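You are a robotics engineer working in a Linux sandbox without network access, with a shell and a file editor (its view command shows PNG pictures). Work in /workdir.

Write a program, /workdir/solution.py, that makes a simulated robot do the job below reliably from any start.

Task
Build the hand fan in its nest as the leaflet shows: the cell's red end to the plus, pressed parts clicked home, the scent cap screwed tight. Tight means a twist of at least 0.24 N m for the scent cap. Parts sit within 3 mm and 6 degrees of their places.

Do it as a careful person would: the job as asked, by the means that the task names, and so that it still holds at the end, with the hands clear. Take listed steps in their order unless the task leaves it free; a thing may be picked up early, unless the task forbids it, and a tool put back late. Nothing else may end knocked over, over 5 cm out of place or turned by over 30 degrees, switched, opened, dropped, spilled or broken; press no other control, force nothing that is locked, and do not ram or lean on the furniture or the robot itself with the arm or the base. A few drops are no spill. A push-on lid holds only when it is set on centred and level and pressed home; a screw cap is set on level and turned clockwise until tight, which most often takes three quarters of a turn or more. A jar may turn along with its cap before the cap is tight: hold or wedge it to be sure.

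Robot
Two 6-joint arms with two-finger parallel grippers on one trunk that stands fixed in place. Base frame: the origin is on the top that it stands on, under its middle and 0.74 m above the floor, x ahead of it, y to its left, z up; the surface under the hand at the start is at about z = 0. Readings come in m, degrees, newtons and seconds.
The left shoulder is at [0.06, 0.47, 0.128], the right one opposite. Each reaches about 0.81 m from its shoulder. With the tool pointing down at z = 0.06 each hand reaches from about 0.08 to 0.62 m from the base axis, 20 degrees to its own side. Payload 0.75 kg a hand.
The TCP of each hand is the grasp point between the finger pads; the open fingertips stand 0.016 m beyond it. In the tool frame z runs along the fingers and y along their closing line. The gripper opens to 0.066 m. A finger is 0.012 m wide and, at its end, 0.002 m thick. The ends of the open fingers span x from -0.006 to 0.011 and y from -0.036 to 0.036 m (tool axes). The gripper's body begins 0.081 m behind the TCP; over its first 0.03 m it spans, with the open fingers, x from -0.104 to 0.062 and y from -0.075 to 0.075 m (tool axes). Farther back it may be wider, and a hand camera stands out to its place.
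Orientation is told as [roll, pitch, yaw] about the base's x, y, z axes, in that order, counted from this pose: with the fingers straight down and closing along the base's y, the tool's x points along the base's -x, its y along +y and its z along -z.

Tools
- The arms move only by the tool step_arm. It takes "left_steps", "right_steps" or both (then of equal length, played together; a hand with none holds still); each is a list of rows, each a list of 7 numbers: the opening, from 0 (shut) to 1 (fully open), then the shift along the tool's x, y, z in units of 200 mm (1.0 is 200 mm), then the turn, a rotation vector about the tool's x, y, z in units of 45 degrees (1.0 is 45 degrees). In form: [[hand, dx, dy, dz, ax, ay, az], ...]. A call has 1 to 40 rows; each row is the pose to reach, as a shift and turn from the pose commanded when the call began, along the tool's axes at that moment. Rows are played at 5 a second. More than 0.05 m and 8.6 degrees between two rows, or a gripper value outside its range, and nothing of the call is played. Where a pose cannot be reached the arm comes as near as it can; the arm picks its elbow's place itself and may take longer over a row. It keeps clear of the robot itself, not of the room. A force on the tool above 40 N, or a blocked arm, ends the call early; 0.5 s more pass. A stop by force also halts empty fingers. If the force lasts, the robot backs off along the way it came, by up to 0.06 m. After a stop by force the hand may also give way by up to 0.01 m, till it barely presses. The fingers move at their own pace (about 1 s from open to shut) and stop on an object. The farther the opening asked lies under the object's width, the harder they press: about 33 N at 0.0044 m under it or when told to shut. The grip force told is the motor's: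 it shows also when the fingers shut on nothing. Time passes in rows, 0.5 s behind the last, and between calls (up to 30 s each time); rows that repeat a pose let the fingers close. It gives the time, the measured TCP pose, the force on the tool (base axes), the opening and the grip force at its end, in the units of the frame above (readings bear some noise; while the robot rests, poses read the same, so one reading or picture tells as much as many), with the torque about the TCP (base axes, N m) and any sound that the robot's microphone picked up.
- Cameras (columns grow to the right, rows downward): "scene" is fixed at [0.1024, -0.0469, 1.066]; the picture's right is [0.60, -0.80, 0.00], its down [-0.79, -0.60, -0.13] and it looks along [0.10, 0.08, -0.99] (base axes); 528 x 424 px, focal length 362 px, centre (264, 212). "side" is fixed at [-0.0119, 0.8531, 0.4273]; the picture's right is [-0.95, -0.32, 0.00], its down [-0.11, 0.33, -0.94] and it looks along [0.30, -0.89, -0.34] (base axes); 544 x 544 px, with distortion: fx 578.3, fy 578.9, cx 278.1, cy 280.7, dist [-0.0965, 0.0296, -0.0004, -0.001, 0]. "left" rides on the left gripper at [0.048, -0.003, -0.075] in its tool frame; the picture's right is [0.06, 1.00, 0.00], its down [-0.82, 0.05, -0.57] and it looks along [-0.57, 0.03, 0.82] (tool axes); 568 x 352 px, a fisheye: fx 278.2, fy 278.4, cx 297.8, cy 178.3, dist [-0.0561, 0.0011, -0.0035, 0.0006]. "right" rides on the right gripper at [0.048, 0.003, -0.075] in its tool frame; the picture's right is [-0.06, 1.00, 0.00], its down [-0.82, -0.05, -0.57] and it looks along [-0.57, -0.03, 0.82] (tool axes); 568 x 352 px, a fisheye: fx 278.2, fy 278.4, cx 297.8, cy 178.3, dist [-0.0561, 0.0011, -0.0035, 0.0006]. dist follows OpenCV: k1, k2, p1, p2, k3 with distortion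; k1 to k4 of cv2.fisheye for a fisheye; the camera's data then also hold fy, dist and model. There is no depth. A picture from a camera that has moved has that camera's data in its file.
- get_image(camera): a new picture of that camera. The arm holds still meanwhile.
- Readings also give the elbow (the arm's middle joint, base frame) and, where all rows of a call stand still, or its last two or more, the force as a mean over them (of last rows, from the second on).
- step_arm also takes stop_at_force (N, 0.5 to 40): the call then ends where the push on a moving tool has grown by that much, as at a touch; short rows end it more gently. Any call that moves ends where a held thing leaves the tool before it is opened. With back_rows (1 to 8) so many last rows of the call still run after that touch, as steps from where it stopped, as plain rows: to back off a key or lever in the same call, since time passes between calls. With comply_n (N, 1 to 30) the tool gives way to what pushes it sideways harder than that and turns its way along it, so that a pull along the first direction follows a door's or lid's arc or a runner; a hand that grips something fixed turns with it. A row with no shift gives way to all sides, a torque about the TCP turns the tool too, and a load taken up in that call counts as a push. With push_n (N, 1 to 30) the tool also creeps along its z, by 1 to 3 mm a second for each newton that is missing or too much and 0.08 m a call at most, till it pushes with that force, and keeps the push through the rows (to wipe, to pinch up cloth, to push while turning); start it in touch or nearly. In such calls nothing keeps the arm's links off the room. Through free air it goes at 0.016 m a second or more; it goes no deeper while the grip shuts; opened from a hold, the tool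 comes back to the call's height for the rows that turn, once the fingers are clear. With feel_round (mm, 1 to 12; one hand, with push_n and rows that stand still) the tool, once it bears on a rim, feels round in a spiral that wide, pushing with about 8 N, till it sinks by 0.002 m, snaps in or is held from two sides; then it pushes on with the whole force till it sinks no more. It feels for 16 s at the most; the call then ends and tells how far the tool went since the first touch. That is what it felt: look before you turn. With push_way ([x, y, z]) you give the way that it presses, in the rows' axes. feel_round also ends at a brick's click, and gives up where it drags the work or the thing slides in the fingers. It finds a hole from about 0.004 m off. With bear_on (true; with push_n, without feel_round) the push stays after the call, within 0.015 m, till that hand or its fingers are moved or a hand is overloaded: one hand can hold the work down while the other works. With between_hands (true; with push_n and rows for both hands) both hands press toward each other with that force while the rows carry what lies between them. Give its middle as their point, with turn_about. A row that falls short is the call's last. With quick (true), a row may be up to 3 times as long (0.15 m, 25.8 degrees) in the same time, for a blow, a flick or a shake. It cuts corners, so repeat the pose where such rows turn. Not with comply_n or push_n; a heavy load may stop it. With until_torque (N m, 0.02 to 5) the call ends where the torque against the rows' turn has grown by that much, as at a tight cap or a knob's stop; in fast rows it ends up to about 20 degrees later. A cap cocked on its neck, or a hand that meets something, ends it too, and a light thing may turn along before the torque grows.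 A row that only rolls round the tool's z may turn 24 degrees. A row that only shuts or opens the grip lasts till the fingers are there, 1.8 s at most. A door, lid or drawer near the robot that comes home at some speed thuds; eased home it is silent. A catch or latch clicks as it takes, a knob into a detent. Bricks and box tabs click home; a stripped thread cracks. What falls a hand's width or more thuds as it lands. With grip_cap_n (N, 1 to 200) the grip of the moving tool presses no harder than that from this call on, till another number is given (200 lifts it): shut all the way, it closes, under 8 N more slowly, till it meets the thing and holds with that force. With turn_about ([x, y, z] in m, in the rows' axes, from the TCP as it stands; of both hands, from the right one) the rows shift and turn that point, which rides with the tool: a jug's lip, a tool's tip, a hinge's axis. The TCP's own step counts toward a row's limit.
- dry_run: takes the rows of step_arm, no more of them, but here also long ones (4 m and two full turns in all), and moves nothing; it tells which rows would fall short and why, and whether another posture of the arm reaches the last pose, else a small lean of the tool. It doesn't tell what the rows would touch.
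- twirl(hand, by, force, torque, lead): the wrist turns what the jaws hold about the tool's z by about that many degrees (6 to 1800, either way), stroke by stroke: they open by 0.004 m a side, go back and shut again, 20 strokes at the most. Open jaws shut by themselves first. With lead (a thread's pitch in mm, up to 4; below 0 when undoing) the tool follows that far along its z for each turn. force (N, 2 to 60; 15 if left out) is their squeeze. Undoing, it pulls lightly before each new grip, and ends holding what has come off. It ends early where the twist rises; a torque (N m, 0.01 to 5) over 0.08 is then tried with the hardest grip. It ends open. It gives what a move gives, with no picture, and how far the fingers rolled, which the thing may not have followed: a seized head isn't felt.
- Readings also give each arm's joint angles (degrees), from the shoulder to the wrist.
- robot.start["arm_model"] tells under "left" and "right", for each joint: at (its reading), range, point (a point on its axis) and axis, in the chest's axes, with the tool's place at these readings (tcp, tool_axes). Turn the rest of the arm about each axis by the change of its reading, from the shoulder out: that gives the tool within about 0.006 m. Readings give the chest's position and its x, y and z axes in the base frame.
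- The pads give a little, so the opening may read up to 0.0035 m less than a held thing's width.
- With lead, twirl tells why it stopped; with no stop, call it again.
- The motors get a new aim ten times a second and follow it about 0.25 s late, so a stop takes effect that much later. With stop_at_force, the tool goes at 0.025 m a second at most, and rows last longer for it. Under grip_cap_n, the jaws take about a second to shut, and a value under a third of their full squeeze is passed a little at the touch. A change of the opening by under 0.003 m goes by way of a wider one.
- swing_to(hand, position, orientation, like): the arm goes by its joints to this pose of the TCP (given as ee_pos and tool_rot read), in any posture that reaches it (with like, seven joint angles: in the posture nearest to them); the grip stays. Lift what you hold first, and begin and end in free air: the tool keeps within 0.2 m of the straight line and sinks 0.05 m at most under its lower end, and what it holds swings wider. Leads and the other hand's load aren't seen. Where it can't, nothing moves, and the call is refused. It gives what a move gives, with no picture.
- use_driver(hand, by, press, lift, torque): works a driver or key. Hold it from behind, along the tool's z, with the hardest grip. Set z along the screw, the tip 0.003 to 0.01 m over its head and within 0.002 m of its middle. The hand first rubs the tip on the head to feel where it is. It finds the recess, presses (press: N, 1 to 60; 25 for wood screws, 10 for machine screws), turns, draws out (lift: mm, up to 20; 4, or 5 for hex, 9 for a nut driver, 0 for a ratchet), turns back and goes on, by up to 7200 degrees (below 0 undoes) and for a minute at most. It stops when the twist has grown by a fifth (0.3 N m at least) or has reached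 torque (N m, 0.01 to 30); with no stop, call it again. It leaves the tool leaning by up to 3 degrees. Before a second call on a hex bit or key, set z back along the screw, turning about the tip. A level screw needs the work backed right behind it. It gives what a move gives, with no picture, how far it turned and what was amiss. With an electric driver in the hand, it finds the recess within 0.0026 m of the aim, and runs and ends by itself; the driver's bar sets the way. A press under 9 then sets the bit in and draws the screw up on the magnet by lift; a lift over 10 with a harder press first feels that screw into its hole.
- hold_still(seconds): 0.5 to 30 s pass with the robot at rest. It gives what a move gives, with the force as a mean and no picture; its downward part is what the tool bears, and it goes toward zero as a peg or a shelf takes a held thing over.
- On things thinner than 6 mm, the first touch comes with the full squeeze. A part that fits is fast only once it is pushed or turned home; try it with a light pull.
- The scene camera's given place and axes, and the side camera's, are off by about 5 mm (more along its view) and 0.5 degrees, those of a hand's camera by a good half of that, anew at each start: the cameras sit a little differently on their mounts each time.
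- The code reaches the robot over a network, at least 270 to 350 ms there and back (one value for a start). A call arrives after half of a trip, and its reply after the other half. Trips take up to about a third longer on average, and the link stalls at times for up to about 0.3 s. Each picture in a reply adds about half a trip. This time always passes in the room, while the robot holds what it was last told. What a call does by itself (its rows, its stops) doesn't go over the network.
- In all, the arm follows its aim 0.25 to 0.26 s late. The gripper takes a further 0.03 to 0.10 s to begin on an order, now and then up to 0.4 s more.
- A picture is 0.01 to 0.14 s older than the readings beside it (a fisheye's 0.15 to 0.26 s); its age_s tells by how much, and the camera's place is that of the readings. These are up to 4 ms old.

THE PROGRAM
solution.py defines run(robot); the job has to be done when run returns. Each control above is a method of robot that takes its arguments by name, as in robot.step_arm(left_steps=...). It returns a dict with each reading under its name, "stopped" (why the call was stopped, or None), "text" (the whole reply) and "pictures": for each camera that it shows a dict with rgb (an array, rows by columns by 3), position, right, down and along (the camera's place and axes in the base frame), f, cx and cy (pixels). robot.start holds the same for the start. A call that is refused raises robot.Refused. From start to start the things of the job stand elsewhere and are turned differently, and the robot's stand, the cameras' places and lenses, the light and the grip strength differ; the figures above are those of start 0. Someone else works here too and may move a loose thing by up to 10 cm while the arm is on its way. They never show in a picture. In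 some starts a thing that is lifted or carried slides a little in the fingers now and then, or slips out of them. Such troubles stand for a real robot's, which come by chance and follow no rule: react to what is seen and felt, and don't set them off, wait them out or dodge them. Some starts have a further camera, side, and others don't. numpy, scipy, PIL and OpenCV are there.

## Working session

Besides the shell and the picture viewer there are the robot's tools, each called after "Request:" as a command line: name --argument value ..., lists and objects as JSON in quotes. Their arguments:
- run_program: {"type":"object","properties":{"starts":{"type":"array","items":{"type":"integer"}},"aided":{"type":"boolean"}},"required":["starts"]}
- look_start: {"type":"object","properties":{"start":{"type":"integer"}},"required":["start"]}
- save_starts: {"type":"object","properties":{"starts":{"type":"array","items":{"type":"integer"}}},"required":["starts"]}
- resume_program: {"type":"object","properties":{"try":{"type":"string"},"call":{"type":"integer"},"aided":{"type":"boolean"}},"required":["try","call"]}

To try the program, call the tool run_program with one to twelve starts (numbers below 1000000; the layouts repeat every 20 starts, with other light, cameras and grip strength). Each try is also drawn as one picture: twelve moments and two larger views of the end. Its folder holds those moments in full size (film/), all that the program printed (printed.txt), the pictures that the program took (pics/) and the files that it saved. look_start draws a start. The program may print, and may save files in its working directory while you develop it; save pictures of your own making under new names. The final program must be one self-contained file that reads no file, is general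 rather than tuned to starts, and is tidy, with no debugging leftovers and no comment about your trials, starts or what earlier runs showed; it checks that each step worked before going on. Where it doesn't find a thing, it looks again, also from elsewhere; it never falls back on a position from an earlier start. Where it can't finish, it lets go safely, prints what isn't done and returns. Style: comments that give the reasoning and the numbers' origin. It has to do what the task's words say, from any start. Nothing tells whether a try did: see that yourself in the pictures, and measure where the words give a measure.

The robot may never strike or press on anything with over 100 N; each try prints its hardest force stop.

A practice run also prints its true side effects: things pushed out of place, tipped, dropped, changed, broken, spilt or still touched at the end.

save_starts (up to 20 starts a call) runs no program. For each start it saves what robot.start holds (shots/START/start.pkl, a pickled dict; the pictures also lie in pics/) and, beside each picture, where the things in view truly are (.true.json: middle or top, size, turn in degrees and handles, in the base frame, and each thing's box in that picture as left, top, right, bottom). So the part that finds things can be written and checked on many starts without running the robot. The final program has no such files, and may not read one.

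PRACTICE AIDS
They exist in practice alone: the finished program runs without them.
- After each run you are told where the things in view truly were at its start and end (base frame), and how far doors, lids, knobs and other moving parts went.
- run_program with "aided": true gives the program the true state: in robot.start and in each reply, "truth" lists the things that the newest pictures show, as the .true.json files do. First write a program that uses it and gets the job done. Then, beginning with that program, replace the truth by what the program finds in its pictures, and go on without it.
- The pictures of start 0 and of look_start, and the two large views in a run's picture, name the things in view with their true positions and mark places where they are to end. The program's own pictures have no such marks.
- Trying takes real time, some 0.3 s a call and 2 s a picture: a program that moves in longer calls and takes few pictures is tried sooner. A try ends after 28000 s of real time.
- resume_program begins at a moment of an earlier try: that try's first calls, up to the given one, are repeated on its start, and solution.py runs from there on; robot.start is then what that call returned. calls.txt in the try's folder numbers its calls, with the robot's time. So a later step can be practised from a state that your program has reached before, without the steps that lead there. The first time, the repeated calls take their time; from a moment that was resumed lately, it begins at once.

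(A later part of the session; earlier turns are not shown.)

```bash
cd /workdir; cat src/70_hand* 
```

```text
# --------------------------------------------------------------------------------------
# Choosing a hand and a grasp.
# --------------------------------------------------------------------------------------

LEANS = np.radians([0, 10, -10, 20, -20, 30, -30, 40])  # leaning the fingers lengthens the reach


def alike(one, other):
    gap = to_twist(inverse(one) @ other)
    return np.linalg.norm(gap[:3]) < 14 and np.linalg.norm(gap[3:]) < 15 * DEG


def grasp_costs(arm, part, place, lean, obstacles):
    """For each way to hold a part at `place`: the arm's strain and the hand's want of room."""
    fingers, costs = finger_points(part.width + 8), []
    for yaw in part.grip_yaws:
        tool = place @ part.grasp(yaw, lean)
        cost = strain(arm, tool)
        if cost < np.inf:
            room = min(clearance(apply(tool, fingers), obstacles), body_room(tool, obstacles) - 12)
            cost += np.inf if room < -1.5 else (max(0, 8 - room) / 5) ** 2
            cost += 3 * sum(alike(tool, other) for other in part.botched)
        costs.append(cost)
    return np.array(costs)


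def best_move(site, part, source, target, arms):
    """The cheapest (cost, arm, grasp, target) to take a part from a pose (None: any) to another."""
    obstacles, best = site.obstacles(without=part), (np.inf, None, None, None)
    for lean, arm in itertools.product(LEANS, arms):
        base = (lean / (15 * DEG)) ** 2
        if base >= best[0]:
            break
        picks = 0 * part.grip_yaws if source is None else grasp_costs(arm, part, source, lean, obstacles)
        if base + picks.min() >= best[0]:
            continue
        drops = grasp_costs(arm, part, target, lean, obstacles)
        i, j = (picks.argmin(), drops.argmin()) if part.round else [(picks + drops).argmin()] * 2
        if base + picks[i] + drops[j] < best[0]:
            turned = target @ level(yaw=part.grip_yaws[j] - part.grip_yaws[i])
            best = base + picks[i] + drops[j], arm, part.grasp(part.grip_yaws[i], lean), turned
    return best


def free_spots(site, part, near):
    """Bare places for a part in the middle of the bench, the nearest to all of `near` first."""
    obstacles = site.obstacles(without=part)
    spots = [level(x, y) for x in range(140, 400, 30) for y in range(-300, 301, 30)]
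    # Close to its own pole the robot bends its moves to keep clear, so those places come late.
    spots.sort(key=lambda spot: max(np.linalg.norm(spot[:2, 3] - point[:2]) for point in near)
               + 3 * max(0, 170 - np.linalg.norm(spot[:2, 3])))
    for spot, yaw in itertools.product(spots, [0] if part.round else np.radians([0, 90, 180, 270])):
        if clearance(apply(spot @ level(yaw=yaw), part.points), obstacles) > 25:
            yield spot @ level(yaw=yaw)


def plan(site, part):
    """The arm, grasp and target of the next move, and whether that move seats the part."""
    seat = site.work_place() @ shifted(part.seat, z=part.entry / 2)
    direct = best_move(site, part, part.place, seat, site.arms)
    ideal = best_move(site, part, None, seat, site.arms)
    log("  plan", direct[0], ideal[0])
    if ideal[1] is None:
        raise Interrupted("neither hand can reach its seat")
    if direct[0] < ideal[0] + 1.5:
        return (*direct[1:], True)
    # A part that is awkward to reach is first laid down where the better hand can take it.
    best = direct[0] - 1, *direct[1:], True
    shoulders = [arm.chain.shoulder for arm in (ideal[1], site.arms[int(part.place[1, 3] < 0)])]
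    for spot in itertools.islice(free_spots(site, part, shoulders), 16):
        first = best_move(site, part, part.place, spot, site.arms)
        cost = first[0] / 4 + best_move(site, part, spot, seat, [ideal[1]])[0]
        if cost < best[0]:
            best = cost, *first[1:], False
        if best[0] < ideal[0] + 0.7:
            break
    if best[0] == np.inf:
        raise Interrupted("neither hand can reach it")
    return best[1:]


# --------------------------------------------------------------------------------------
# Taking up and laying down.
# --------------------------------------------------------------------------------------

GRIP = 25  # N; firm enough to push a part home with, and gentle on the plastic


def measure(site, arm, part, reach):
    """Where a part lies, seen from where the hand is now; None if it is not about its place."""
    view, screens = look(arm), [(site.work(), site.work_place())]
    yaws = part.yaws(8) if reach > 20 else (0.0,)
    fit = find(view, part.shape, part.place, spread(6, 1.5, 0.7, 6), reach, yaws, screens=screens)
    note(part.name, arm, view, part.shape, fit, part.place)
    if fit.support < 0.55:
        return None
    place = view.camera @ fit.place
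    if part.mark is not None and reach > 20:  # the outline alone may have it the wrong way round
        place = place @ turned_right(part, [(view, fit.place)])
        place = find(view, part.shape, place, spread(2, 1, 0.5, 2), screens=screens).place
        place = view.camera @ place
    return place


def grips(arm, part):
    """Whether the shut fingers stand at the part's width; the pads give by up to 3.5 mm."""
    return -4 < arm.width - part.width < 2


def close_on(arm, part, goal, opening, force):
    """Grip a part. The hand may jump as the fingers start; then they open and try again."""
    for _ in range(3):
        arm.jaws(0.0, grip_cap_n=force)
        log("  miss", arm.miss(goal), "width", arm.width, arm.squeeze)
        if not grips(arm, part):
            raise Interrupted("the fingers did not close on it")
        if np.abs(arm.miss(goal)).max() < 2.3:
            return
        arm.jaws(opening)
        arm.settle(goal, 0.9, 0.7)
    raise Interrupted("the hand does not keep still")


def pick(site, arm, part, grasp):
    """Close in on a part, looking twice on the way, and take it up."""
    obstacles = site.obstacles(without=part)

    def room(spare):  # on either side of a finger: toward the part, and toward its neighbours
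        fingers = apply(part.place @ grasp, finger_points(part.width + spare))
        return min(spare / 2, clearance(fingers, obstacles) + 1)
    opening = arm.opening = part.width + max((16, 12, 9, 6), key=room)
    part.botched.append(part.place @ grasp)  # until it has worked
    travel(site, arm, shifted(part.place @ grasp, z=max(part.top - part.grip[2] + 18, 38)))
    for reach, height, slack in ((24, part.top - part.grip[2] + 5, 1.4), (5, 0, 0.9)):
        before, part.place = part.place, measure(site, arm, part, reach)
        if part.place is None:
            raise Interrupted("it is no longer where it was")
        if part.round:  # keep the hand's turn, whichever way the part's own x axis points now
            grasp = level(yaw=yaw_of(before) - yaw_of(part.place)) @ grasp
        if not alike(part.place @ grasp, part.botched[-1]):  # the room for the hand is not known
            part.botched.pop()
            raise Interrupted("it has been moved")
        goal = shifted(part.place @ grasp, z=height)
        arm.slide(goal)
        if not arm.settle(goal, slack, 0.75 * slack):
            raise Interrupted("the hand does not get to it")
    close_on(arm, part, goal, opening, GRIP)
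    held = inverse(arm.tool()) @ part.place
    part.botched.pop()
    part.origin, part.place = part.place, None
    arm.load = part, shifted(held, y=-apply(held, part.grip)[1])  # the fingers have centred it
    arm.slide(shifted(arm.tool(), z=15))
    check_load(arm, look(arm), spread(0.6, 0.4, 1, 2))


def held_as_seen(arm, view, covariance):
    """The held part's pose in the tool frame, and how far that is from what was assumed."""
    part, held = arm.load
    if not grips(arm, part):
        raise Interrupted("it has slipped out of the fingers")
    prior = inverse(arm.mount) @ held
    fits = [(view.refine(part.shape, prior @ level(z=z), prior @ level(z=z * (z < -3)), covariance,
                         reaches=(3, 3, 2, 2)), z) for z in (0, -2.5, 2.5, -5, 5, -7.5)]
    # A slide has to fit clearly better than none.
    fit, _ = max(fits, key=lambda pair: pair[0].support - 0.015 * abs(pair[1]))
    note(part.name + " held", arm, view, part.shape, fit, arm.tool() @ held)
    if fit.support < 0.33:  # the fingers' shade takes up to half of the edges
        raise Interrupted("it has turned in the fingers")
    seen = arm.mount @ fit.place
    return seen, np.linalg.norm(apply(seen, part.grip) - apply(held, part.grip))


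def check_load(arm, view, covariance):
    """Measure the held part. One that has slid far is held too near its top to be pressed home."""
    held, slide = held_as_seen(arm, view, covariance)
    arm.load = arm.load[0], held
    if slide > 3:
        raise Interrupted("it has slid in the fingers")


def let_go(arm, part):
    """Take the pressure off, open just enough, and rise clear of the part."""
    arm.load = None
    arm.slide(shifted(arm.tool(), z=-0.2), 0)
    arm.jaws(part.width + 7)
    arm.slide(shifted(arm.tool(), z=part.top - part.grip[2] + 10), 0)


def put_down(site, arm, spot, doubt=3):
    """Set the load down, feeling for the bench: it may hang up to `doubt` mm lower than thought."""
    part, held = arm.load
    goal = spot @ inverse(held)
    travel(site, arm, shifted(goal, z=doubt + 12))
    arm.slide(shifted(goal, z=doubt + 2), 0)
    height = arm.bear_down(goal, 4, -8)
    log("  down", height)
    if height > doubt + 7:  # far from the nest, the readings of the height err by up to 7 mm
        raise Interrupted("something is in the way on the bench")
    part.place = spot
    let_go(arm, part)


def put_back(site, arm):
    """Lay the load where it came from, or else on any free spot that the hand can get to."""
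    part, held = arm.load
    spots = free_spots(site, part, [arm.chain.shoulder, arm.tool()[:3, 3]])
    for spot in itertools.chain([part.origin], spots):
        if part.round:
            spot = spot @ level(yaw=yaw_of(inverse(spot) @ arm.tool() @ held))
        for turn in (0, 45, -45, 90, -90, 135, -135, 180) if part.round else (0,):
            goal = spot @ level(yaw=turn * DEG) @ inverse(held)
            if spot[2, 3] < 8 and can_go(site, arm, goal):
                return put_down(site, arm, goal @ held, doubt=20)
    raise Interrupted("there is no room to lay it down")


def can_go(site, arm, goal):
    if strain(arm, goal) == np.inf or body_room(goal, site.obstacles()) < 10:
        return False
    try:
        return bool(route(arm, shifted(goal, z=28), site.obstacles()))
    except Interrupted:
        return False


# --------------------------------------------------------------------------------------
# Seating a part.
# --------------------------------------------------------------------------------------

# Where to try a part, in mm from the measured seat; the tightest fit takes about 0.8 mm of error.
PECKS = ((0, 0), (0, 0), (1, 0), (-1, 0), (0, 1), (0, -1))


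def lifted_clear(site, arm, goal):
    """The pose, raised until the hand and its load are 8 mm clear of everything."""
    points, obstacles = hand_points(arm), site.obstacles()
    for _ in range(10):
        if clearance(apply(goal, points), obstacles) < 8:
            goal = shifted(goal, z=5)
    return goal


def see_work(site, arm, view, screens=()):
    """The work's pose as this arm has it in its present posture."""
    fit = find(view, site.work(), site.work_place(), spread(2, 1.5, 0.5, 0.5), 5, screens=screens)
    note("work", arm, view, site.work(), fit, site.work_place())
    if fit.support < 0.35:
        raise Interrupted("the work is not as it should be")
    if site.parts[0].fitted:
        note_plus(site, view, fit.place)
    return view.camera @ fit.place


def aim(site, arm, target):
    """Measure the held part over the bare mat, then its seat; returns the tool's goal.

    None if the part has moved in the fingers between the two.
    """
    part, held = arm.load
    hover = shifted(target @ inverse(held), z=part.entry / 2 + 10)
    obstacles, out = site.obstacles(), 65 + min(part.radius, 35)

    def bother(shift):
        under = apply(shifted(target, *shift), part.points) * (1, 1, 0)
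        return (strain(arm, shifted(hover, *shift)) + np.linalg.norm(shift) / 60
                + apart(shifted(hover, *shift), arm.tool()) / 100
                - min(clearance(under, obstacles), 25) / 12)
    shifts = [(-back, side * (out + more)) for back in (0, 40, 80) for more in (0, 30)
              for side in (1, -1)]
    travel(site, arm, lifted_clear(site, arm, shifted(hover, *min(shifts, key=bother))))
    check_load(arm, look(arm), spread(0.7, 1.5, 1, 1))
    _, held = arm.load
    hover = shifted(target @ inverse(held), z=part.entry / 2 + 10)
    if part.radius > 30:  # it would hide its own seat
        aside = 60 * hover[:3, 1] * np.sign(hover[:3, 1] @ (arm.chain.shoulder - hover[:3, 3]))
        hover = lifted_clear(site, arm, shifted(hover, *aside))
    travel(site, arm, hover)
    view = look(arm)
    if held_as_seen(arm, view, spread(0.7, 1.5, 1, 1))[1] > 1.8:
        return None
    target = see_work(site, arm, view, [(part.shape, arm.tool() @ held)]) @ part.seat
    if part.round:
        target = target @ level(yaw=yaw_of(inverse(target) @ arm.tool() @ held))
    goal = target @ inverse(held)
    if part.radius > 30:
        travel(site, arm, shifted(goal, z=part.entry + 8))
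    return goal


def height_over(arm, goal):
    return -arm.miss(goal, arm.load[1][:3, 3])[2]


def engage(arm, goal):
    """Lower the part onto its seat again and again, a little off each time, till it sinks in.

    Returns the force that it took; None if it does not go in.
    """
    part, held = arm.load
    for offset in PECKS:
        aimed_at = shifted(goal, *offset)
        arm.slide(shifted(aimed_at, z=part.entry + 2.5), 0)
        arm.settle(shifted(aimed_at, z=part.entry + 2.5), 0.45, 0.8, held[:3, 3])
        log("  peck", offset, -arm.miss(goal, held[:3, 3]))
        force, height = 0, height_over(arm, goal)
        while force <= 6:
            arm.slide(shifted(aimed_at, z=height - 2), force)
            before, height = height, height_over(arm, goal)
            log("    F", force, -arm.miss(goal, held[:3, 3]), arm.force, arm.clicks)
            if height < part.entry - 2.5 or arm.last_heard("snap"):
                return force
            force += 2 * (before - height < 0.6)
    return None


def press(arm, goal, force):
    """Push on, harder whenever the part stops sinking; tells whether it is as far in as it should be."""
    part, _ = arm.load
    force, height = max(force, 2), height_over(arm, goal)
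    most, engaged = 22 if part.clicks else max(force, 4), shifted(arm.tool(), z=-height)
    while force <= most and height > -4 and not arm.last_heard("snap"):
        if height < part.drop:
            return True
        arm.slide(shifted(engaged, z=height - 1.2), force)
        before, height = height, height_over(arm, goal)
        log("    press", force, -arm.miss(goal, arm.load[1][:3, 3]), arm.force, arm.clicks)
        if height > part.entry - 0.5 and not arm.last_heard("snap"):  # it has jumped out again
            return False
        force += 2 * (before - height < 0.6)
    return arm.last_heard("snap") or not part.clicks


def push_home(arm, part, place):
    """Press on a part that lies in its seat with the fingertips, till it clicks."""
    rotation = arm.tool()[:3, :3]
    corner = FINGERTIP - (np.clip(50 * rotation[2, 0], -5, 5), 0, 0)  # the lower one, if they lean
    goal = pose(rotation, apply(place, (0, 0, part.face)) - rotation @ corner)
    above = shifted(goal, z=part.top - part.face + 6)
    arm.slide(above)
    arm.jaws(8)  # astride the motor's shaft, and still within the grille's neck
    arm.settle(above, 0.8, 1.5)
    arm.bear_down(goal, 22, -5, lambda: arm.last_heard("snap"))
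    log("  push", -arm.miss(goal), arm.force, arm.clicks)
    arm.slide(shifted(arm.tool(), z=part.top - part.face + 12), 0)


def inspect(site, arm, part, goal, held):
    """Look at a part that has been let go: its pose (None if not seen), and whether it is seated."""
    for aside, up in ((0, 30), (20, 40), (-20, 40)):
        arm.slide(lifted_clear(site, arm, shifted(goal @ level(y=aside), z=up)))
        view = look(arm)
        work = see_work(site, arm, view, [(part.shape, goal @ held)])
        seat, yaws = work @ part.seat, part.yaws(8) if part.round else (0,)
        fit = find(view, part.shape, seat, spread(1, 3, 2, 2), 3, yaws, (-3, 0, 3, 6),
                   [(site.work(), work)])
        note("seated", arm, view, part.shape, fit, seat)
        off = inverse(seat) @ view.camera @ fit.place
        # One view tells the height to about 2 mm; a part that sits on a rim is 5 mm high or askew.
        if fit.support > 0.5 and max(np.hypot(*off[:2, 3]), off[2, 3]) < 3 and tilt_of(off) < 5 * DEG:
            return site.work_place() @ part.seat, True
    return site.work_place() @ part.seat @ off if fit.support > 0.5 else None, False


def note_plus(site, view, shell):
    """Compare the floor under the cell's two ends: the plus label is red."""
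    cell = next(part for part in site.parts if part.name == "short cell")
    patch = np.array([(9 + x, y, -2.2) for x in (-4, 4) for y in (-4, 4)])  # round the white cross
    ends = apply(shell @ cell.seat, [patch, patch * (-1, 1, 1)])
    if cell.place is not None and view.shows(ends).all():  # in hand, its own red would mislead
        here, there = view.tints(ends)[..., 0].mean(1)
        log("  plus", here, there)
        if abs(here - LILAC[0]) < 0.3 and there > 1.3:  # the label reads 1.5 to 1.8
            cell.seat = cell.seat @ level(yaw=np.pi)


def seat_part(site, arm, target):
    """Put the held part into its seat, let go, and see that it is home."""
    part, _ = arm.load
    site.clicks.clear()
    try:
        for _ in range(3):
            goal = aim(site, arm, target)
            if goal is not None:
                held, force = arm.load[1], engage(arm, goal)
                if force is not None and press(arm, goal, force):
                    break
                arm.slide(shifted(goal, z=part.entry + 10), 0)
        else:
            raise Interrupted("it does not go into its seat")
    finally:
        if part.clicks and "snap" in site.clicks:  # it is fast now, and must not be lifted again
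            part.fitted, arm.load = True, None
    if part is site.parts[-1]:
        part.fitted, arm.load = True, None  # nor must the cap, once it has been turned
        run_down(site, arm, goal, held)
    part.place = None if part.fitted else goal @ held
    let_go(arm, part)
    if not part.fitted:
        part.place, seated = inspect(site, arm, part, goal, held)
        if not seated:
            raise Interrupted("it is not home")
    for _ in range(3):
        if part.clicks and not arm.last_heard("snap"):
            push_home(arm, part, goal @ held)
    if part.clicks and "snap" not in site.clicks:
        raise Interrupted("it does not click")
    part.place, part.fitted = None, True
    if part.clicks and arm.last_heard("pop"):
        site.faults.append(f"pressing home what has come loose under the {part.name}")
```

```bash
cd /workdir; cat src/75_cap* src/80_job*; cat dev/h.py; cat dev/lib.py; cat dev/mk.py; cat dev/exp_drop.py
```

```text
# --------------------------------------------------------------------------------------
# The scent cap.
# --------------------------------------------------------------------------------------

TIGHT = 0.24   # N m, as the task asks
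CAP_GRIP = 27  # N; the fingers then slip at 0.3 to 0.45 N m, which spares the thread


def twist_on(arm, count=1):
    """N m about the vertical against a clockwise turn, from the wrist's last motor alone."""
    axis, readings = arm.tool()[:3, 2], [arm.torque]
    for _ in range(count - 1):
        arm.rest()
        readings.append(arm.torque)
    return np.mean(readings, 0) @ axis / axis[2]


def regrip(arm, cap, at, start, end):
    """Open, go back round the cap and grip it again; returns the wrist's own friction."""
    arm.jaws(cap.width + 11)
    path = [arm.q]
    for angle in np.linspace(start, end + 5, int(abs(end - start) / 7) + 2):
        path.append(arm.near(at(angle), path[-1]))
    arm.follow(path[1:], 0)
    arm.slide(at(end))
    friction = twist_on(arm, 3)
    if not arm.settle(at(end), 0.8, 0.7):
        raise Interrupted("the hand does not get to the cap")
    close_on(arm, cap, at(end), cap.width + 11, CAP_GRIP)
    if arm.last_heard("pop"):  # a jerk has unsnapped the grille: press it home by the cap
        arm.bear_down(at(end), 22, -4)
    return friction


def turn_cap(arm, goal, force=3):
    """Turn at whatever height the cap has come to, bearing down: a pull would unsnap the grille."""
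    arm.slide(shifted(goal, z=np.clip(-arm.miss(goal)[2] - 0.3, -2.5, 4)), force)


def run_down(site, arm, goal, held):
    """Turn the cap that has been set on, stroke by stroke, until it binds."""
    cap, obstacles = site.parts[-1], site.obstacles()

    def at(angle):
        return shifted(goal @ held, z=1.5) @ level(yaw=angle * DEG) @ inverse(held)

    def is_free(angle):
        return strain(arm, at(angle)) < 6 and body_room(at(angle), obstacles) > 15
    low, high = (15 * way * len(list(itertools.takewhile(is_free, way * np.arange(15, 61, 15))))
                 for way in (-1, 1))
    angle, friction, binding = 0, np.inf, 0
    for turned in range(0, 900, 15):  # the thread is two turns long
        if angle <= low:
            angle, friction = high, regrip(arm, cap, at, angle, high)
        angle -= 15
        turn_cap(arm, at(angle))
        binding = binding + 1 if twist_on(arm) - friction > 0.11 else 0
        log("    turn", turned, angle, "%.2f %.2f" % (twist_on(arm), friction), -arm.miss(at(angle)), arm.width, arm.clicks)
        if binding == 4:  # from the first binding to the thread's end it is about 30 degrees
            break


def brace_pose(work, yaw, roll):
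    """Shut fingers, leaning far over, with their tips on the near side of the grille.

    They bear 9 mm inside the edge of the shell's foot, so that they cannot tip it.
    """
    rotation = pointing(yaw, 55 * DEG) @ rotation_of([0, 0, roll])
    rim = apply(work, (0, 0, 44)) - apply(level(yaw=yaw), (26, 0, 0))
    return pose(rotation, rim - rotation @ FINGERTIP)


def face_to_face(site, cap):
    """(turner, its grasp, helper, its yaw and roll) for two hands that lean in from opposite sides.

    At leans of 25 and 55 degrees the hands stay 29 mm apart through a stroke of 40 degrees.
    """
    work, obstacles, choices = site.work_place(), site.obstacles(), []
    for turner, helper in (site.arms, site.arms[::-1]):
        for yaw, roll in itertools.product(np.radians(range(0, 360, 10)), (90 * DEG, -90 * DEG)):
            brace = brace_pose(work, yaw + np.pi, roll)
            cost = strain(helper, brace)
            if cost == np.inf:
                continue
            grasp = cap.grasp(yaw - yaw_of(work), 25 * DEG)
            ends = [work @ cap.seat @ level(yaw=turn * DEG) @ grasp for turn in (-20, 20)]
            room = min(body_room(tool, obstacles) for tool in ends + [brace])
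            cost += max(strain(turner, end) for end in ends) + (max(0, 30 - room) / 10) ** 2
            cost += (25 * DEG / helper.posture(brace)[4]) ** 2  # a straight wrist is singular
            if room > 10:
                choices.append((cost, turner, grasp, helper, yaw + np.pi, roll))
    if not choices or min(choice[0] for choice in choices) == np.inf:
        raise Interrupted("the two hands cannot both get at the cap")
    return min(choices, key=lambda choice: choice[0])[1:]


def hold_grille(site, helper, yaw, roll):
    """Bring the shut fingers down on the grille's rim till they stop; returns where they came from."""
    helper.opening = 0.0
    away = shifted(brace_pose(site.work_place(), yaw, roll) @ level(z=-60), z=10)
    travel(site, helper, away)
    brace = brace_pose(see_work(site, helper, look(helper)), yaw, roll)
    helper.slide(shifted(brace, z=6))
    helper.settle(shifted(brace, z=6), 1, 1)
    if abs(helper.bear_down(brace, 18, -6)) > 5:
        raise Interrupted("the other hand does not find the grille's rim")
    log("  helper", -helper.miss(brace), helper.force)
    return away


def stroke(arm, at, move):
    """Turn the hand clockwise through 40 degrees; the mean twist over the last 30 of them."""
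    twists = []
    for angle in range(15, -21, -5):
        move(arm, at(angle))
        twists.append(twist_on(arm))
    return np.mean(twists[1:])


def flick(arm, at):
    """The same stroke in 0.4 s: slipping fast, the pads give about half as much twist again."""
    path = [arm.near(at(angle)) for angle in (0, -20, -20)]
    arm.follow(path, 1, quick=True)


def tighten(site):
    """The grille turns in the shell at about the twist asked for, so the other hand holds it."""
    cap = site.parts[-1]
    turner, grasp, helper, yaw, roll = face_to_face(site, cap)
    log("## tighten", turner.side, np.degrees([yaw, roll]))
    park(site, helper)
    turner.opening = cap.width + 11
    travel(site, turner, shifted(site.work_place() @ cap.seat @ grasp, z=22))
    place = see_work(site, turner, look(turner)) @ cap.seat

    def at(angle):
        return place @ level(yaw=angle * DEG) @ grasp

    def twist():
        regrip(turner, cap, at, -20, 20)
        return stroke(turner, at, lambda arm, goal: arm.slide(goal, 1)) - friction
    turner.slide(at(0))
    turner.slide(at(20))
    friction = stroke(turner, at, Arm.slide)  # with open fingers, the twist read is the wrist's own
    away = hold_grille(site, helper, yaw, roll)
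    for _ in range(22):  # enough for the whole thread
        reached = twist()
        log("  stroke", "%.2f %.2f" % (reached, friction), turner.clicks, truth(turner))
        if reached > 0.18:  # it binds
            break
    for _ in range(3):
        if reached > TIGHT + 0.06:  # by twice the error of the reading
            break
        regrip(turner, cap, at, -20, 20)
        flick(turner, at)
        reached = max(reached, twist())
        log("  stroke after flick", "%.2f %.2f" % (reached, friction), turner.clicks, truth(turner))
    turner.slide(at(-18), 1)  # unwind the wrist
    turner.jaws(cap.width + 11)
    helper.slide(shifted(helper.tool(), z=10), 0)
    helper.slide(away)
    park(site, helper)
    turner.slide(shifted(turner.tool(), z=25), 0)
    log("  end", truth(turner))
    if turner.last_heard("pop"):
        raise Interrupted("the grille has come loose")
    if reached < TIGHT:
        raise Interrupted(f"it took a twist of only about {reached:.2f} N m")
    return True


# --------------------------------------------------------------------------------------
# The job.
# --------------------------------------------------------------------------------------

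def recover(site):
    """After a mishap: both hands empty, in free air, and in step with the robot again."""
    site.in_doubt = True
    for arm in site.arms:
        arm.rest()
        if arm.load is not None and not grips(arm, arm.load[0]):
            arm.load = None
        if arm.load is None and arm.opening == 0 and arm.width > 2:
            arm.jaws(arm.width + 7)
        if apply(arm.tool(), FINGERTIP)[2] < 90:
            arm.slide(shifted(arm.tool(), z=30), 0)
        if not arm.in_step:
            arm.swing(arm.near(shifted(arm.tool(), z=10)))
        if arm.load is not None:
            put_back(site, arm)
    site.upset = False


def persist(site, name, step, tries):
    """Call `step` until it returns True, and recover from whatever interrupts it."""
    for _ in range(tries):
        try:
            if site.upset:
                recover(site)
            if step(site):
                return True
        except (Interrupted, np.linalg.LinAlgError) as why:
            site.upset = True
            print(f"{name}: {why}")
            log("!!", name, why, truth(site.arms[0]), truth(site.arms[1]), trace(8 * ("get to" in str(why)) or 1))
    return False


def advance(site, part):
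    """Take a part one move nearer to its seat; tells whether it is there."""
    if part.fitted:
        return True
    if part.place is None or site.in_doubt:
        take_stock(site, survey(site))
    if part.place is None:
        raise Interrupted("it is not to be seen")
    arm, grasp, target, final = plan(site, part)
    watch(site)
    log("##", part.name, arm.side, final, "lean", round(tilt_of(grasp @ pose(DOWN)) / DEG), target[:3, 3])
    park(site, site.arms[arm is site.arms[0]])
    pick(site, arm, part, grasp)
    (seat_part if final else put_down)(site, arm, target)
    return part.fitted


def withdraw(site):
    for arm in site.arms:
        park(site, arm)
    return True


def run(robot):
    site = Site(robot)
    steps = [("finding the nest", set_up, 3)]
    steps += [(f"fitting the {part.name}", partial(advance, part=part), 12) for part in site.parts]
    steps += [("tightening the scent cap", tighten, 3)]
    while steps and persist(site, *steps[0]):
        steps.pop(0)
        checkpoint(site, "done%d" % (11 - len(steps)))
    site.faults += [name for name, _, _ in steps]
    if not persist(site, "clearing the hands", withdraw, 4):
        site.faults.append("clearing the hands")
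    print("Not done: " + ", ".join(site.faults) if site.faults else "The fan is built.")


import pickle, os, time, traceback
VIEWS = []; TRUTH = {}; SITE = []
LOG = open('notes.txt', 'w', buffering=1)
def log(*a): print(*a, file=LOG)
class Counting:
    def __init__(s, robot, n=0):
        s._r, s.n, s.start, s.Refused, s.last = robot, n, robot.start, robot.Refused, []
    def __getattr__(s, k):
        f = getattr(s._r, k)
        def g(**kw):
            s.n += 1
            r = f(**kw)
            if k == 'get_image' and 'truth' in r:
                s.last = r['truth']['things'] if isinstance(r['truth'], dict) else r['truth']
                for t in s.last: TRUTH[t["name"]] = t
            extra = [l for l in r.get("text", "").splitlines() if ": " in l and l.split(":")[0].replace("left_","").replace("right_","") not in KNOWN]
            if (extra or r.get("stopped")) and k != "get_image": log("   [%d]" % s.n, k, r.get("stopped"), extra)
            return r
        return g
KNOWN = {"left joints allow a turn about the tool's z of","right joints allow a turn about the tool's z of","time","ee_pos","tool_rot","force","torque","width","grasp_force","joint angles","elbow","chest position","chest axes","mean force"}
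def brief(t): return "%s %s y%d t%d" % (t["name"][-6:], np.round(np.array(t["centre"]) * 1000).astype(int), t["yaw"], t["tilt"])
def truth(arm):
    if not TRUTH: return ""
    arm.robot.get_image(camera=arm.side)
    todo = [p.name for p in SITE[0].parts if not p.fitted][:1] or ["scent cap", "back grille"]
    return [brief(t) for t in arm.robot.last if t["name"] in todo]
def note(name, arm, view, shape, fit, expected):
    VIEWS.append(dict(name=name, side=arm.side, rgb=view.rgb, lens=view.lens.__dict__, usable=np.packbits(view.usable), camera=view.camera, place=fit and fit.place, q=arm.q.copy(), mount=arm.mount, width=arm.width, expected=expected, call=arm.robot.n, truth=arm.robot.last, tool=arm.tool(), load=arm.load and (arm.load[0].name, arm.load[1]), fitted=[p.fitted for p in SITE[0].parts]))
    if fit is None: return
    d = to_twist(inverse(expected) @ view.camera @ fit.place) * [1,1,1,57.3,57.3,57.3]
    todo = [p.name for p in SITE[0].parts if not p.fitted][:1]
    log("  v%d %s %s sup %.2f n %d" % (len(VIEWS)-1, arm.side[0], name, fit.support, fit.count), d, *[brief(t) for t in arm.robot.last if t["name"] in todo and name not in ("nest", "work")])
def checkpoint(site, part, **more):
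    tag = part if isinstance(part, str) else "done%d" % site.parts.index(part)
    st = dict(arms=[{k: v for k, v in a.__dict__.items() if k not in ("robot", "reply", "chain", "load", "clicks")} for a in site.arms], loads=[a.load and (site.parts.index(a.load[0]), a.load[1]) for a in site.arms],
              parts=[(p.place, p.fitted, p.seat) for p in site.parts], nest=site.nest, start={k: v for k, v in site.arms[0].robot.start.items() if k != "pictures"},
              fixtures=[(type(s).__name__, s.__dict__, p) for s, p in site.fixtures], n=site.arms[0].robot.n, more=more, surveys=site.surveys,
              sightings=[(a.side, q, f.__dict__) for a, q, f in site.sightings])
    pickle.dump(st, open("state_%s.pkl" % tag, "wb")); log("== checkpoint", tag, "call", st["n"])
def load(robot, path):
    st = pickle.load(open(path, "rb")); r = Counting(robot, st["n"]); r.start = st["start"]
    site = Site(r)
    for a, d, l in zip(site.arms, st["arms"], st["loads"]): a.__dict__.update(d); a.load = l and (site.parts[l[0]], l[1])
    for p, (place, fitted, seat) in zip(site.parts, st["parts"]): p.place, p.fitted = place, fitted
    site.nest, site.surveys, site.fixtures = st["nest"], st["surveys"], []
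    for kind, d, p in st["fixtures"]:
        s = object.__new__(globals()[kind]); s.__dict__.update(d); site.fixtures.append((s, p))
    site.sightings = [(site.arms[side == "right"], q, Fit(**f)) for side, q, f in st["sightings"]]
    return site, st["more"]
_init = Site.__init__
def _site_init(self, robot): _init(self, robot); SITE[:] = [self]
Site.__init__ = _site_init
job = run
def run(robot):
    np.set_printoptions(suppress=True, linewidth=190, precision=2, legacy="1.25"); t0 = time.process_time()
    try: main(robot)
    except Exception: log(traceback.format_exc()); print("CRASH", traceback.format_exc()[-300:])
    finally: pickle.dump(VIEWS, open("views.pkl", "wb")); log("cpu", time.process_time() - t0)
TRACE = []
_slide = Arm.slide
def _traced(self, goal, force=None):
    try: _slide(self, goal, force)
    finally: TRACE.append((self.robot.n, force, -self.miss(goal), self.force.copy(), np.degrees(self.learnt[:3]).ravel()))
Arm.slide = _traced
def trace(n=8):
    for t in TRACE[-n:]: log("      ~", *t)
SEEN = {}
def watch(site):
    if not TRUTH: return
    r = site.arms[0].robot; r.get_image(camera="scene")
    for t in r.last:
        c = np.array(t["centre"]) * 1000; o = SEEN.get(t["name"]); part = [p for p in site.parts if p.name == t["name"]]
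        mine = part and getattr(part[0], "origin", None) is not getattr(part[0], "_seen", None)
        if part: part[0]._seen = part[0].origin
        if o is not None and not mine and "long" not in t["name"] and (np.abs(c - o[0]).max() > 1.5 + 1.5 * bool(part) or abs(t["tilt"] - o[1]) > 2): log("!m", t["name"], o[0], "->", c, "tilt", t["tilt"])
        SEEN[t["name"]] = c, t["tilt"]
import os;os.environ["OMP_NUM_THREADS"]=os.environ["OPENBLAS_NUM_THREADS"]="1"
import sys,pickle,json,glob,os,time
sys.path.insert(0,'/workdir/dev')
import edge as old, geo as oldgeo
for f in sorted(glob.glob('/workdir/src/[1-3]*.py')): exec(compile(open(f).read(),f,'exec'))
np.set_printoptions(suppress=True,linewidth=170,precision=2)
def mm(T): T=T.copy();T[:3,3]*=1000;return T
def overlay(v,items,box=None,s=3,gam=0.75):
    pts=[]
    for (sh,pl,*scr),col in zip(items,[(0,0,255),(0,255,255),(255,255,0),(255,0,255)]*3):
        e=v.visible_edges(sh,pl,*scr);pts.append((v.trace(e,pl)[0],col))
    if box is None:
        u=pts[0][0] if len(pts[0][0]) else np.array([[284,176.]]);c=(u.max(0)+u.min(0))/2;h=int((u.max(0)-u.min(0)).max()/2+12)
    else: c,h=box
    s=s/(2*h);M=np.array([[s,0,-s*(c[0]-h)],[0,s,-s*(c[1]-h)]]);n=int(round(2*h*s))
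    o=cv2.warpAffine((255*(v.rgb[...,::-1]/255.)**gam).astype(np.uint8),M,(n,n),flags=cv2.INTER_CUBIC)
    for uv,col in pts:
        for p in uv@M[:,:2].T+M[:,2]: cv2.circle(o,tuple(np.round(p*8).astype(int).tolist()),9,col,-1,cv2.LINE_AA,3)
    return o
def sheet(ims,C,out='/workdir/tmp/a.png'):
    h=max(i.shape[0] for i in ims);w=max(i.shape[1] for i in ims)
    ims=[cv2.copyMakeBorder(i,0,h-i.shape[0],0,w-i.shape[1],0) for i in ims]
    while len(ims)%C: ims.append(ims[0]*0)
    cv2.imwrite(out,np.vstack([np.hstack(ims[i:i+C]) for i in range(0,len(ims),C)]))
def ba(build,params,obs,sig=1.0,reaches=(4,3,3,2,2,2),fixed=()):
    """obs: list of dict(view,place,prior,cov[,screens]); fits params and places"""
    names=[n for n in params if n not in fixed];p=dict(params);p0=dict(params)
    for reach in reaches:
        sh=build(**p);var=[build(**{**p,n:p[n]+1e-3}) for n in names]
        H=np.eye(len(names))/sig**2;g=-np.array([p[n]-p0[n] for n in names])/sig**2;errs=[]
        for o in obs:
            v=o['view'];f=v.refine(sh,o['place'],o['prior'],o['cov'],o.get('screens',()),(reach,reach));o['place']=pl=f.place;o['fit']=f
            eye=inverse(pl)[:3,3];E=sh.edges_from(eye);vis=v.visible_edges(sh,pl,o.get('screens',()))
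            if len(vis)<8: continue
            keys={r.tobytes() for r in vis};ok=np.array([r.tobytes() in keys for r in E]);E=E[ok]
            px,n=v.trace(E,pl);off,h=v.steps(px,n,E[:,6],reach);P=apply(pl,E[:,:3])
            sl=np.stack([((v.lens.project(P+.01*a)-px)*n).sum(1)/.01 for a in pl[:3,:3].T],1);J=np.c_[sl,np.cross(E[:,:3],sl)]
            K=[]
            for s2 in var:
                E2=s2.edges_from(eye)
                K.append(((E2[ok,:3]-E[:,:3])*sl).sum(1)/1e-3 if len(E2)==len(ok) else np.zeros(len(E)))
            K=np.array(K).T;sc=max(.4,reach/5);w=np.clip((h-2.5)/9.5,0,1)/(1+(off/sc)**2)/(2*sc)**2
            S=np.linalg.inv(o['cov']);A=J.T@(J*w[:,None])+S;B=J.T@(K*w[:,None]);ga=J.T@(w*off)-S@to_twist(inverse(o['prior'])@pl)
            H+=K.T@(K*w[:,None])-B.T@np.linalg.solve(A,B);g+=K.T@(w*off)-B.T@np.linalg.solve(A,ga);errs.append(np.abs(off[h>4]))
        d=np.linalg.solve(H,g)
        for n,x in zip(names,d): p[n]+=x
    sd=np.sqrt(np.diag(np.linalg.inv(H)))
    print('med',np.median(np.concatenate(errs)).round(3),'support',np.array([o['fit'].support for o in obs]))
    print(', '.join(f'{n}={p[n]:.2f}' for n in p));print('sd>0.15:',{n:round(s,2) for n,s in zip(names,sd) if s>.15})
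    return p
def old_views(run):
    L=pickle.load(open(f'/workdir/runs/{run}/log.pkl','rb'))
    if isinstance(L,tuple): L=L[0]
    MT={}
    for h in('left','right'):
        c=[l for l in L if l['hand']==h and l['name']=='fingers'] or [l for l in L if l['hand']==h and l['name'] in('short cell','power key','scent pad')]
        MT[h]=old.fit_mount([(l['pic'],l['read'][h+'_width']) for l in c],h)
    out=[]
    for l in L:
        h=l['hand'];T=oldgeo.tool_pose(l['read'],h);v=View(l['pic'],mm(T@MT[h]));v.name=l['name'];v.hand=h;v.tool=mm(T);v.mount=mm(MT[h]);v.l=l
        v.usable[old.finger_mask(oldgeo.Lens(l['pic']),MT[h],l['read'][h+'_width'],v.rgb.shape)]=0;out.append(v)
    return out
def sweep(vp,sh,x0,x1,y0,y1,z,s=8,grid=10,gam=.8):
    X,Y=np.meshgrid(np.arange(x0,x1,1/s),np.arange(y1,y0,-1/s));P=np.stack([X,Y,X*0+z],-1).reshape(-1,3);acc=0;W=1e-9
    for v,pl in vp:
        C=apply(pl,P);w=v.shows(C)*1.
        if sh is not None: w*=~sh.hides(P,inverse(pl)[:3,3])
        w*=(100/np.linalg.norm(C,axis=1))**3
        acc=acc+sample(v.rgb.astype(np.float32),v.lens.project(C),cv2.INTER_CUBIC)*w[:,None];W=W+w[:,None]
    o=(255*np.clip((acc/W).reshape(X.shape+(3,))[...,::-1]/255,0,1)**gam).astype(np.uint8).copy()
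    for x in range(int(np.ceil(x0/grid))*grid,int(x1),grid):
        cv2.putText(o,str(x),(int((x-x0)*s)-8,10),0,.35,(0,255,255),1)
        for y in range(int(np.ceil(y0/grid))*grid,int(y1),grid): cv2.circle(o,(int((x-x0)*s),int((y1-y)*s)),1,(0,255,255),-1)
    cv2.putText(o,f'z={z}',(2,o.shape[0]-5),0,.5,(0,0,255),1)
    return o
for f in sorted(glob.glob('/workdir/src/[4-8]*.py')): exec(compile(open(f).read(),f,'exec'))
def views(run):
    out=[]
    for d in pickle.load(open(glob.glob(f'/workdir/runs/{run}*/views.pkl')[0],'rb')):
        v=View(dict(rgb=d['rgb'],f=1,cx=0,cy=0),d['camera']);v.lens.__dict__.update(d['lens'])
        v.usable=np.unpackbits(d['usable'])[:v.usable.size].reshape(v.usable.shape)
        for k in d:
            if k not in('rgb','lens','usable'): setattr(v,k,d[k])
        out.append(v)
    return out
PARTS={p.name:p for p in parts_of_the_fan()}
def label(im,t): cv2.putText(im,t,(3,14),0,.5,(0,255,255),1);return im

def log(*a): print(*a)
def note(*a): pass
def survey_data(run):
    st=pickle.load(open(glob.glob(f'/workdir/runs/{run}*/state_sighted.pkl')[0],'rb'))
    class R: pass
    r=R(); r.start=st['start']; site=Site(r)
    for a,d in zip(site.arms,st['arms']): a.__dict__.update(d)
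    site.nest=st['nest']; V=[v for v in views(run) if v.name=='survey']; T={}
    for v in V:
        v.arm=site.arms[v.side=='right']; v.raw=v.camera; v.camera=v.arm.tool(v.q)@v.arm.mount
        for t in v.truth: T[t['name']]=t
    return site,V,T
def true_place(t):
    p=level(t['centre'][0]*1000,t['centre'][1]*1000,0,(t['yaw']+(0 if 'impeller' in t['name'] else 90))*DEG)
    return p@level(52.5) if t['name']=='front shell' else p
def state(run, tag):
    st=pickle.load(open(glob.glob(f'/workdir/runs/{run}*/state_{tag}.pkl')[0],'rb'))
    class R: pass
    r=R(); r.start=st['start']; site=Site(r)
    for a,d in zip(site.arms,st['arms']): a.__dict__.update(d)
    for p,(place,fitted,seat) in zip(site.parts,st['parts']): p.place,p.fitted=place,fitted
    site.nest,site.fixtures=st['nest'],[]
    for kind,d,p in st['fixtures']:
        s=object.__new__(globals()[kind]); s.__dict__.update(d); site.fixtures.append((s,p))
    return site
def surveys_of(run):
    """all surveys of a run: (site, views, truth)"""
    site=state(run,'done-1' if glob.glob(f'/workdir/runs/{run}*/state_done-1.pkl') else 'sighted'); V=[v for v in views(run) if v.name=='survey']; out=[]
    for k in range(0,len(V)-13,14):
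        T={}
        for v in V[k:k+14]:
            v.arm=site.arms[v.side=='right']; v.camera=v.arm.tool(v.q)@v.arm.mount
            for t in v.truth: T[t['name']]=t
        out.append((site,V[k:k+14],T))
    return out
import sys,glob
s=''.join(open(f).read() for f in sorted(glob.glob('/workdir/src/[1-8]*.py')))
s+=open('/workdir/dev/h.py').read()
s+=open(sys.argv[1]).read() if sys.argv[1:] else 'def main(robot): job(Counting(robot))\n'
open('/workdir/solution.py','w').write(s);compile(s,'s','exec')
def true_place(t):
    p=level(t['centre'][0]*1000,t['centre'][1]*1000,0,(t['yaw']+(0 if 'impeller' in t['name'] else 90))*DEG)
    return p@level(52.5) if t['name']=='front shell' else p
def upright(p):
    t=TRUTH[p.name]; return (t['tilt']<3 or 'cell' in p.name) and t['centre'][2]*1000<p.top/2+2.5
def close_ups(site,arm,middle,name):
    out=np.arctan2(*(middle-arm.chain.shoulder)[1::-1]); n=0
    for turn in (0,-55,55,-30,30):
        goals=[aimed(arm,middle,out+turn*DEG,lean*DEG,170+back) for back in (0,30,60) for lean in (-15,0,15,25)]
        goals=[g for g in goals if strain(arm,shifted(g,z=-40))<2 and apply(g,FINGERTIP)[2]>60 and clearance(apply(g,hand_points(arm)),site.obstacles())>25]
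        if goals and n<3:
            travel(site,arm,goals[0]); note('drop '+name,arm,look(arm),None,None,level(*middle)); n+=1
def drop(site,part,mode,rng):
    arm,grasp,target,final=plan(site,part); park(site,site.arms[arm is site.arms[0]]); pick(site,arm,part,grasp)
    held=arm.load[1]; here=arm.tool()@held
    if mode=='work' and not final: put_down(site,arm,target); return drop(site,part,mode,rng)
    if mode=='work':
        side=np.sign(arm.sign*1.); end=shifted(target,z=part.entry/2+10); begin=shifted(end,0,side*(65+min(part.radius,35)))
        stop=shifted(end,0,side*rng.uniform(0,55)); what='work'
        travel(site,arm,lifted_clear(site,arm,begin@inverse(held)))
        goal=lifted_clear(site,arm,shifted(stop,z=max(0,50-stop[2,3]))@inverse(held))
    else:
        V=[p for p in site.parts if p is not part and p.place is not None and upright(p)]
        V.sort(key=lambda p:apart(p.place,here)); goal=None
        for v in V:
            a=rng.uniform(0,6.28); d=rng.uniform(0.2,1)*(min(v.radius,35)+min(part.radius,30))
            g=shifted(arm.tool(),*(v.place[:2,3]+d*np.array([np.cos(a),np.sin(a)])-here[:2,3]),50-here[2,3])
            if strain(arm,g)<3 and body_room(g,site.obstacles())>20: goal=g; what=v.name; break
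        if goal is None: put_back(site,arm); return True
    path=route(arm,goal,site.obstacles()); arm.follow(path[:-1] or path); arm.opening=part.width+8; arm.load=None
    arm.follow(path[-1:]); arm.jaws(part.width+8); at=(goal@held)[:3,3]
    arm.slide(shifted(arm.tool(),z=25)); arm.opening=66
    close_ups(site,arm,np.r_[at[:2],20],part.name); park(site,arm); arm.robot.get_image(camera='scene')
    t=TRUTH[part.name]; c=np.array(t['centre'])*1000
    log('DROP',part.name,'on',what,'from',at.round(),'moved',(c-at)[:2].round(),'z',c[2].round(),'tilt',t['tilt'],'OK' if upright(part) else 'BAD',
        [(p.name,TRUTH[p.name]['tilt']) for p in site.parts if p is not part and p.place is not None and not upright(p)])
    for p in site.parts:
        if not p.fitted and (p is part or p.place is not None) and p.name in TRUTH:
            if not upright(p): p.place=None
            elif p.place is None or apart(p.place,true_place(TRUTH[p.name]))>12: p.place=true_place(TRUTH[p.name])
    if not upright(part): site.fixtures.append((Shape().tube(0,part.radius,0,c[2]+min(part.radius,25)),level(*c[:2])))
    return upright(part)
def main(robot):
    robot=Counting(robot); site=Site(robot); rng=np.random.default_rng(int(robot.start['pictures']['scene']['rgb'].sum()))
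    persist(site,'s',set_up,3); checkpoint(site,'done-1'); k0=rng.integers(1,10); building=True
    for k,part in enumerate(site.parts):
        try:
            if k>=k0 and part.place is not None:
                ok=True
                if building: building=ok=drop(site,part,'work',rng)
                if ok and not building: drop(site,part,'victim',rng)
            if building and k<10: building=persist(site,part.name,partial(advance,part=part),4)
        except Interrupted as e:
            log('!!',e); recover(site)
```

```bash
cd /workdir; grep -v "^    \|mark\|found\|^      " runs/053_start97/notes.txt | cut -c1-220 | head -50; cat tmp/fake.py | head -80
```

```text
  v14 l nest sup 0.81 n 296 [ 1.63  6.02 -3.53  0.09  1.7  -4.2 ]
  v15 l nest sup 0.76 n 262 [-0.79  0.05  0.02 -0.05 -0.08 -0.36]
  v16 l nest sup 0.82 n 358 [ 0.76  0.08 -0.1   0.07  0.27  0.19]
  v17 l nest sup 0.80 n 249 [ 0.11  0.09  0.24  0.09 -0.13  0.09]
  zero [ 0.    0.07 -0.14 -1.48 -0.87  1.07] [407.59 -56.58]
  v18 r nest sup 0.87 n 318 [-9.67 -7.63 -5.74 -1.68  1.12  2.88]
  v19 r nest sup 0.82 n 370 [1.59 0.68 0.96 0.34 0.17 0.27]
  v20 r nest sup 0.92 n 244 [ 1.02 -0.18  0.   -0.23  0.05 -0.1 ]
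  v21 r nest sup 0.83 n 279 [-0.33  0.13 -0.27 -0.09 -0.31 -0.01]
  zero [ 0.06 -0.57  0.11  0.72 -1.73  3.42] [404.06 -58.77]
== checkpoint done-1 call 90
  plan 5.04989598811572 0.013333538869016186
## front shell left False lean 0 [140.   0.   0.]
  v22 l front shell sup 0.92 n 515 [ 3.35 -0.97  1.38 -0.09 -0.33 -0.02]  shell [308  52  17] y-93 t0
  v23 l front shell sup 0.93 n 524 [-0.22  0.01 -0.08  0.04  0.1  -0.05]  shell [308  52  17] y-93 t0
  miss [ 0.31 -0.43  0.86] width 40.9 21.9
  v24 l front shell held sup 0.90 n 488 [ 0.24 -0.55 -0.07 -0.11 -0.33 -0.47]  shell [308  54  32] y-94 t0
  down 1.0072606953606744
  plan 0.013413188656523505 0.013333538869016186
## front shell right True lean 0 [404.06 -58.77  15.  ]
  v25 r front shell sup 0.11 n 636 [ -10.64  -10.67   -0.33   -0.07    0.54 -136.34]  shell [ 93 -18  17] y-4 t0
!! front shell it is no longer where it was [' shell [ 93 -18  17] y-4 t0'] [' shell [ 93 -18  17] y-4 t0'] None
  plan 7.248494013404223 0.013333538869016186
!m front shell [137. -54.  17.] -> [ 93. -18.  17.] tilt 0
## front shell right False lean 30 [350.  60.   0.]
!! front shell there is no free way for the hand [' shell [ 93 -18  17] y-4 t0'] [' shell [ 93 -18  17] y-4 t0'] None
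  plan 10.248494013404223 0.013333538869016186
## front shell right False lean 30 [350.  60.   0.]
!! front shell there is no free way for the hand [' shell [ 93 -18  17] y-4 t0'] [' shell [ 93 -18  17] y-4 t0'] None
  plan 0.7366613960671562 0.44445119754741863
  v54 r scent pad sup 0.91 n 75 [-0.27 -2.37  0.1   0.08 -0.21 -0.8 ]  shell [ 93 -18  17] y-4 t0
  v55 r scent pad sup 0.95 n 75 [ 0.79  0.02  0.18  0.05  0.08 -0.16]  shell [ 93 -18  17] y-4 t0
  miss [ 0.77 -0.05  1.44] width 15.7 24.5
  v56 r scent pad held sup 0.91 n 32 [-0.   -0.09 -0.16  0.12  0.38 -0.  ]  shell [ 93 -18  17] y-4 t0
DROP scent pad on short cell from [ 294. -252.   50.] moved [ -3. -42.] z 5.0 tilt 0 OK []
  plan 0.4798181046001608 0.44445116123962414
  v60 r scent cap sup 0.97 n 78 [ 3.83 -1.32 -0.14  0.    0.2  -0.  ]  shell [ 93 -18  17] y-4 t0
  v61 r scent cap sup 0.85 n 78 [ 0.61 -0.28  0.26 -0.39  0.13 -0.01]  shell [ 93 -18  17] y-4 t0
  miss [0.06 0.97 0.89] width 29.1 22.9
  v62 r scent cap held sup 0.98 n 51 [ 0.75 -0.13  0.25 -0.44 -0.31  0.  ]  shell [ 93 -18  17] y-4 t0
DROP scent cap on short cell from [ 281. -250.   50.] moved [-23. -14.] z 7.0 tilt 0 OK []
cpu 77.886508718
# kinematic dry run of the planner over the saved layouts
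exec(open('/workdir/dev/lib.py').read())
import types
VERB='-v' in sys.argv
LINES=[]
def log(*a):
    if VERB: print(*a)
    LINES.append(a)
def checkpoint(*a,**k): pass
def truth(*a): return ''
def trace(*a): pass
def watch(*a): pass
def follow(self,path,force=None,**o):
    for q in path:
        if force is None and self.load is not None and len(path)>3:
            P=apply(self.tool(q)@self.load[1],self.load[0].points); w=np.linalg.norm(apply(self.tool(q)@self.load[1],(0,0,0))[:2]-apply(SITE.work_place()@self.load[0].seat,(0,0,0))[:2])
            P[:,2]=5; EXP.append((self.load[0].name,clearance(P,SITE.obstacles()),w))
        if force is None and SITE is not None:
            c=clearance(apply(self.tool(q),HAND_BODY),SITE.fixtures[-2:]); self.least=min(getattr(self,'least',99),c)
    self.q=np.array(path[-1]); self.calls=getattr(self,'calls',0)+1
Arm.follow=follow
def jaws(self,o,**k): self.opening=o; self.width=o if o>0 else CUR[0].width-1
Arm.jaws=jaws; Arm.rest=lambda s:None
def swing(self,q): self.q=q; self.in_step=True
Arm.swing=swing
CUR=[None]
def look(arm): return None
def measure(*a,**k): part=[x for x in a if isinstance(x,Part)][0]; CUR[0]=part; return part.place
def check_load(*a,**k): return True
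def see_work(site,*a,**k): return site.work_place()
def engage(arm,goal): arm.slide(goal); arm.clicks.append('snap'); return 2
def press(*a): return True
def inspect(*a): return None,True
Arm.bear_down=lambda s,g,*a: s.slide(g,0) or 0
def held_as_seen(*a): return None,0
def twist_on(arm,count=1): return 0. if count>1 or arm.opening else .4
SITE=None; EXP=[]
if '-old' in sys.argv: bare_way=lambda *a: []
def layout(s):
    T={}
    for f in glob.glob(f'/workdir/shots/{s}/pics/*.true.json'):
        d=json.load(open(f)); d=d['things'] if isinstance(d,dict) else d
        for t in d: T[t['name']]=t
    r=types.SimpleNamespace(start=pickle.load(open(f'/workdir/shots/{s}/start.pkl','rb'))); site=Site(r)
    lx,ly=np.array(T['hand fan leaflet']['centre'][:2])*1000
    ring=(round((lx-180)/50)*50,round((ly+10)/50)*50-10); site.nest=level(*ring)
    for p in site.parts: p.place=true_place(T[p.name])
    for n,t in T.items():
        if n not in PARTS and 'leaflet' not in n:
            a,b,h=np.array(t['size'])*1000; site.fixtures.append((Shape().box(-a/2,a/2,-b/2,b/2,0,30),level(*np.array(t['centre'][:2])*1000,0,t['yaw']*DEG)))
    site.fixtures+=[(leaflet_shape(),level(lx,ly,0,(T['hand fan leaflet']['yaw']+90)*DEG)@level(-102)),(Shape().box(ring[0]+272,ring[0]+500,-900,900,0,900),np.eye(4))]
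    for a in site.arms: a.q=a.posture(parking_place(a)); a.mount=pose(np.eye(3),(48,0,-75)); a.in_step=True
    return site
def take_stock(*a): raise SystemError('lost')
def survey(*a): pass
if __name__=='__main__':
  for s in [int(a) for a in sys.argv[1:] if a[0]!='-'] or range(20):
    SITE=site=layout(s); LINES.clear(); t=time.time()
    try:
        for part in site.parts: persist(site,part.name,partial(advance,part=part),4)
        tighten(site); res='ok'
    except (Interrupted,SystemError) as e: res='FAIL %s'%e
    moves=[l for l in LINES if l[0]=='##']
    print(s,site.nest[:2,3],res,' '.join('%s%s%s%d'%(l[1].split()[-1][:3],'' if l[3] else '~',l[2][0].upper(),l[5]) for l in moves),[l[1:] for l in LINES if l[0]=='## tighten'],'room',[round(getattr(a,'least',99)) for a in site.arms],'%.0fs'%(time.time()-t),flush=True)
  E=np.array([e[1:] for e in EXP if e[0]!='front shell' and e[2]>40]); print('rows',len(E),'over',(E[:,0]<3).mean(),'near',(E[:,0]<10).mean())
```

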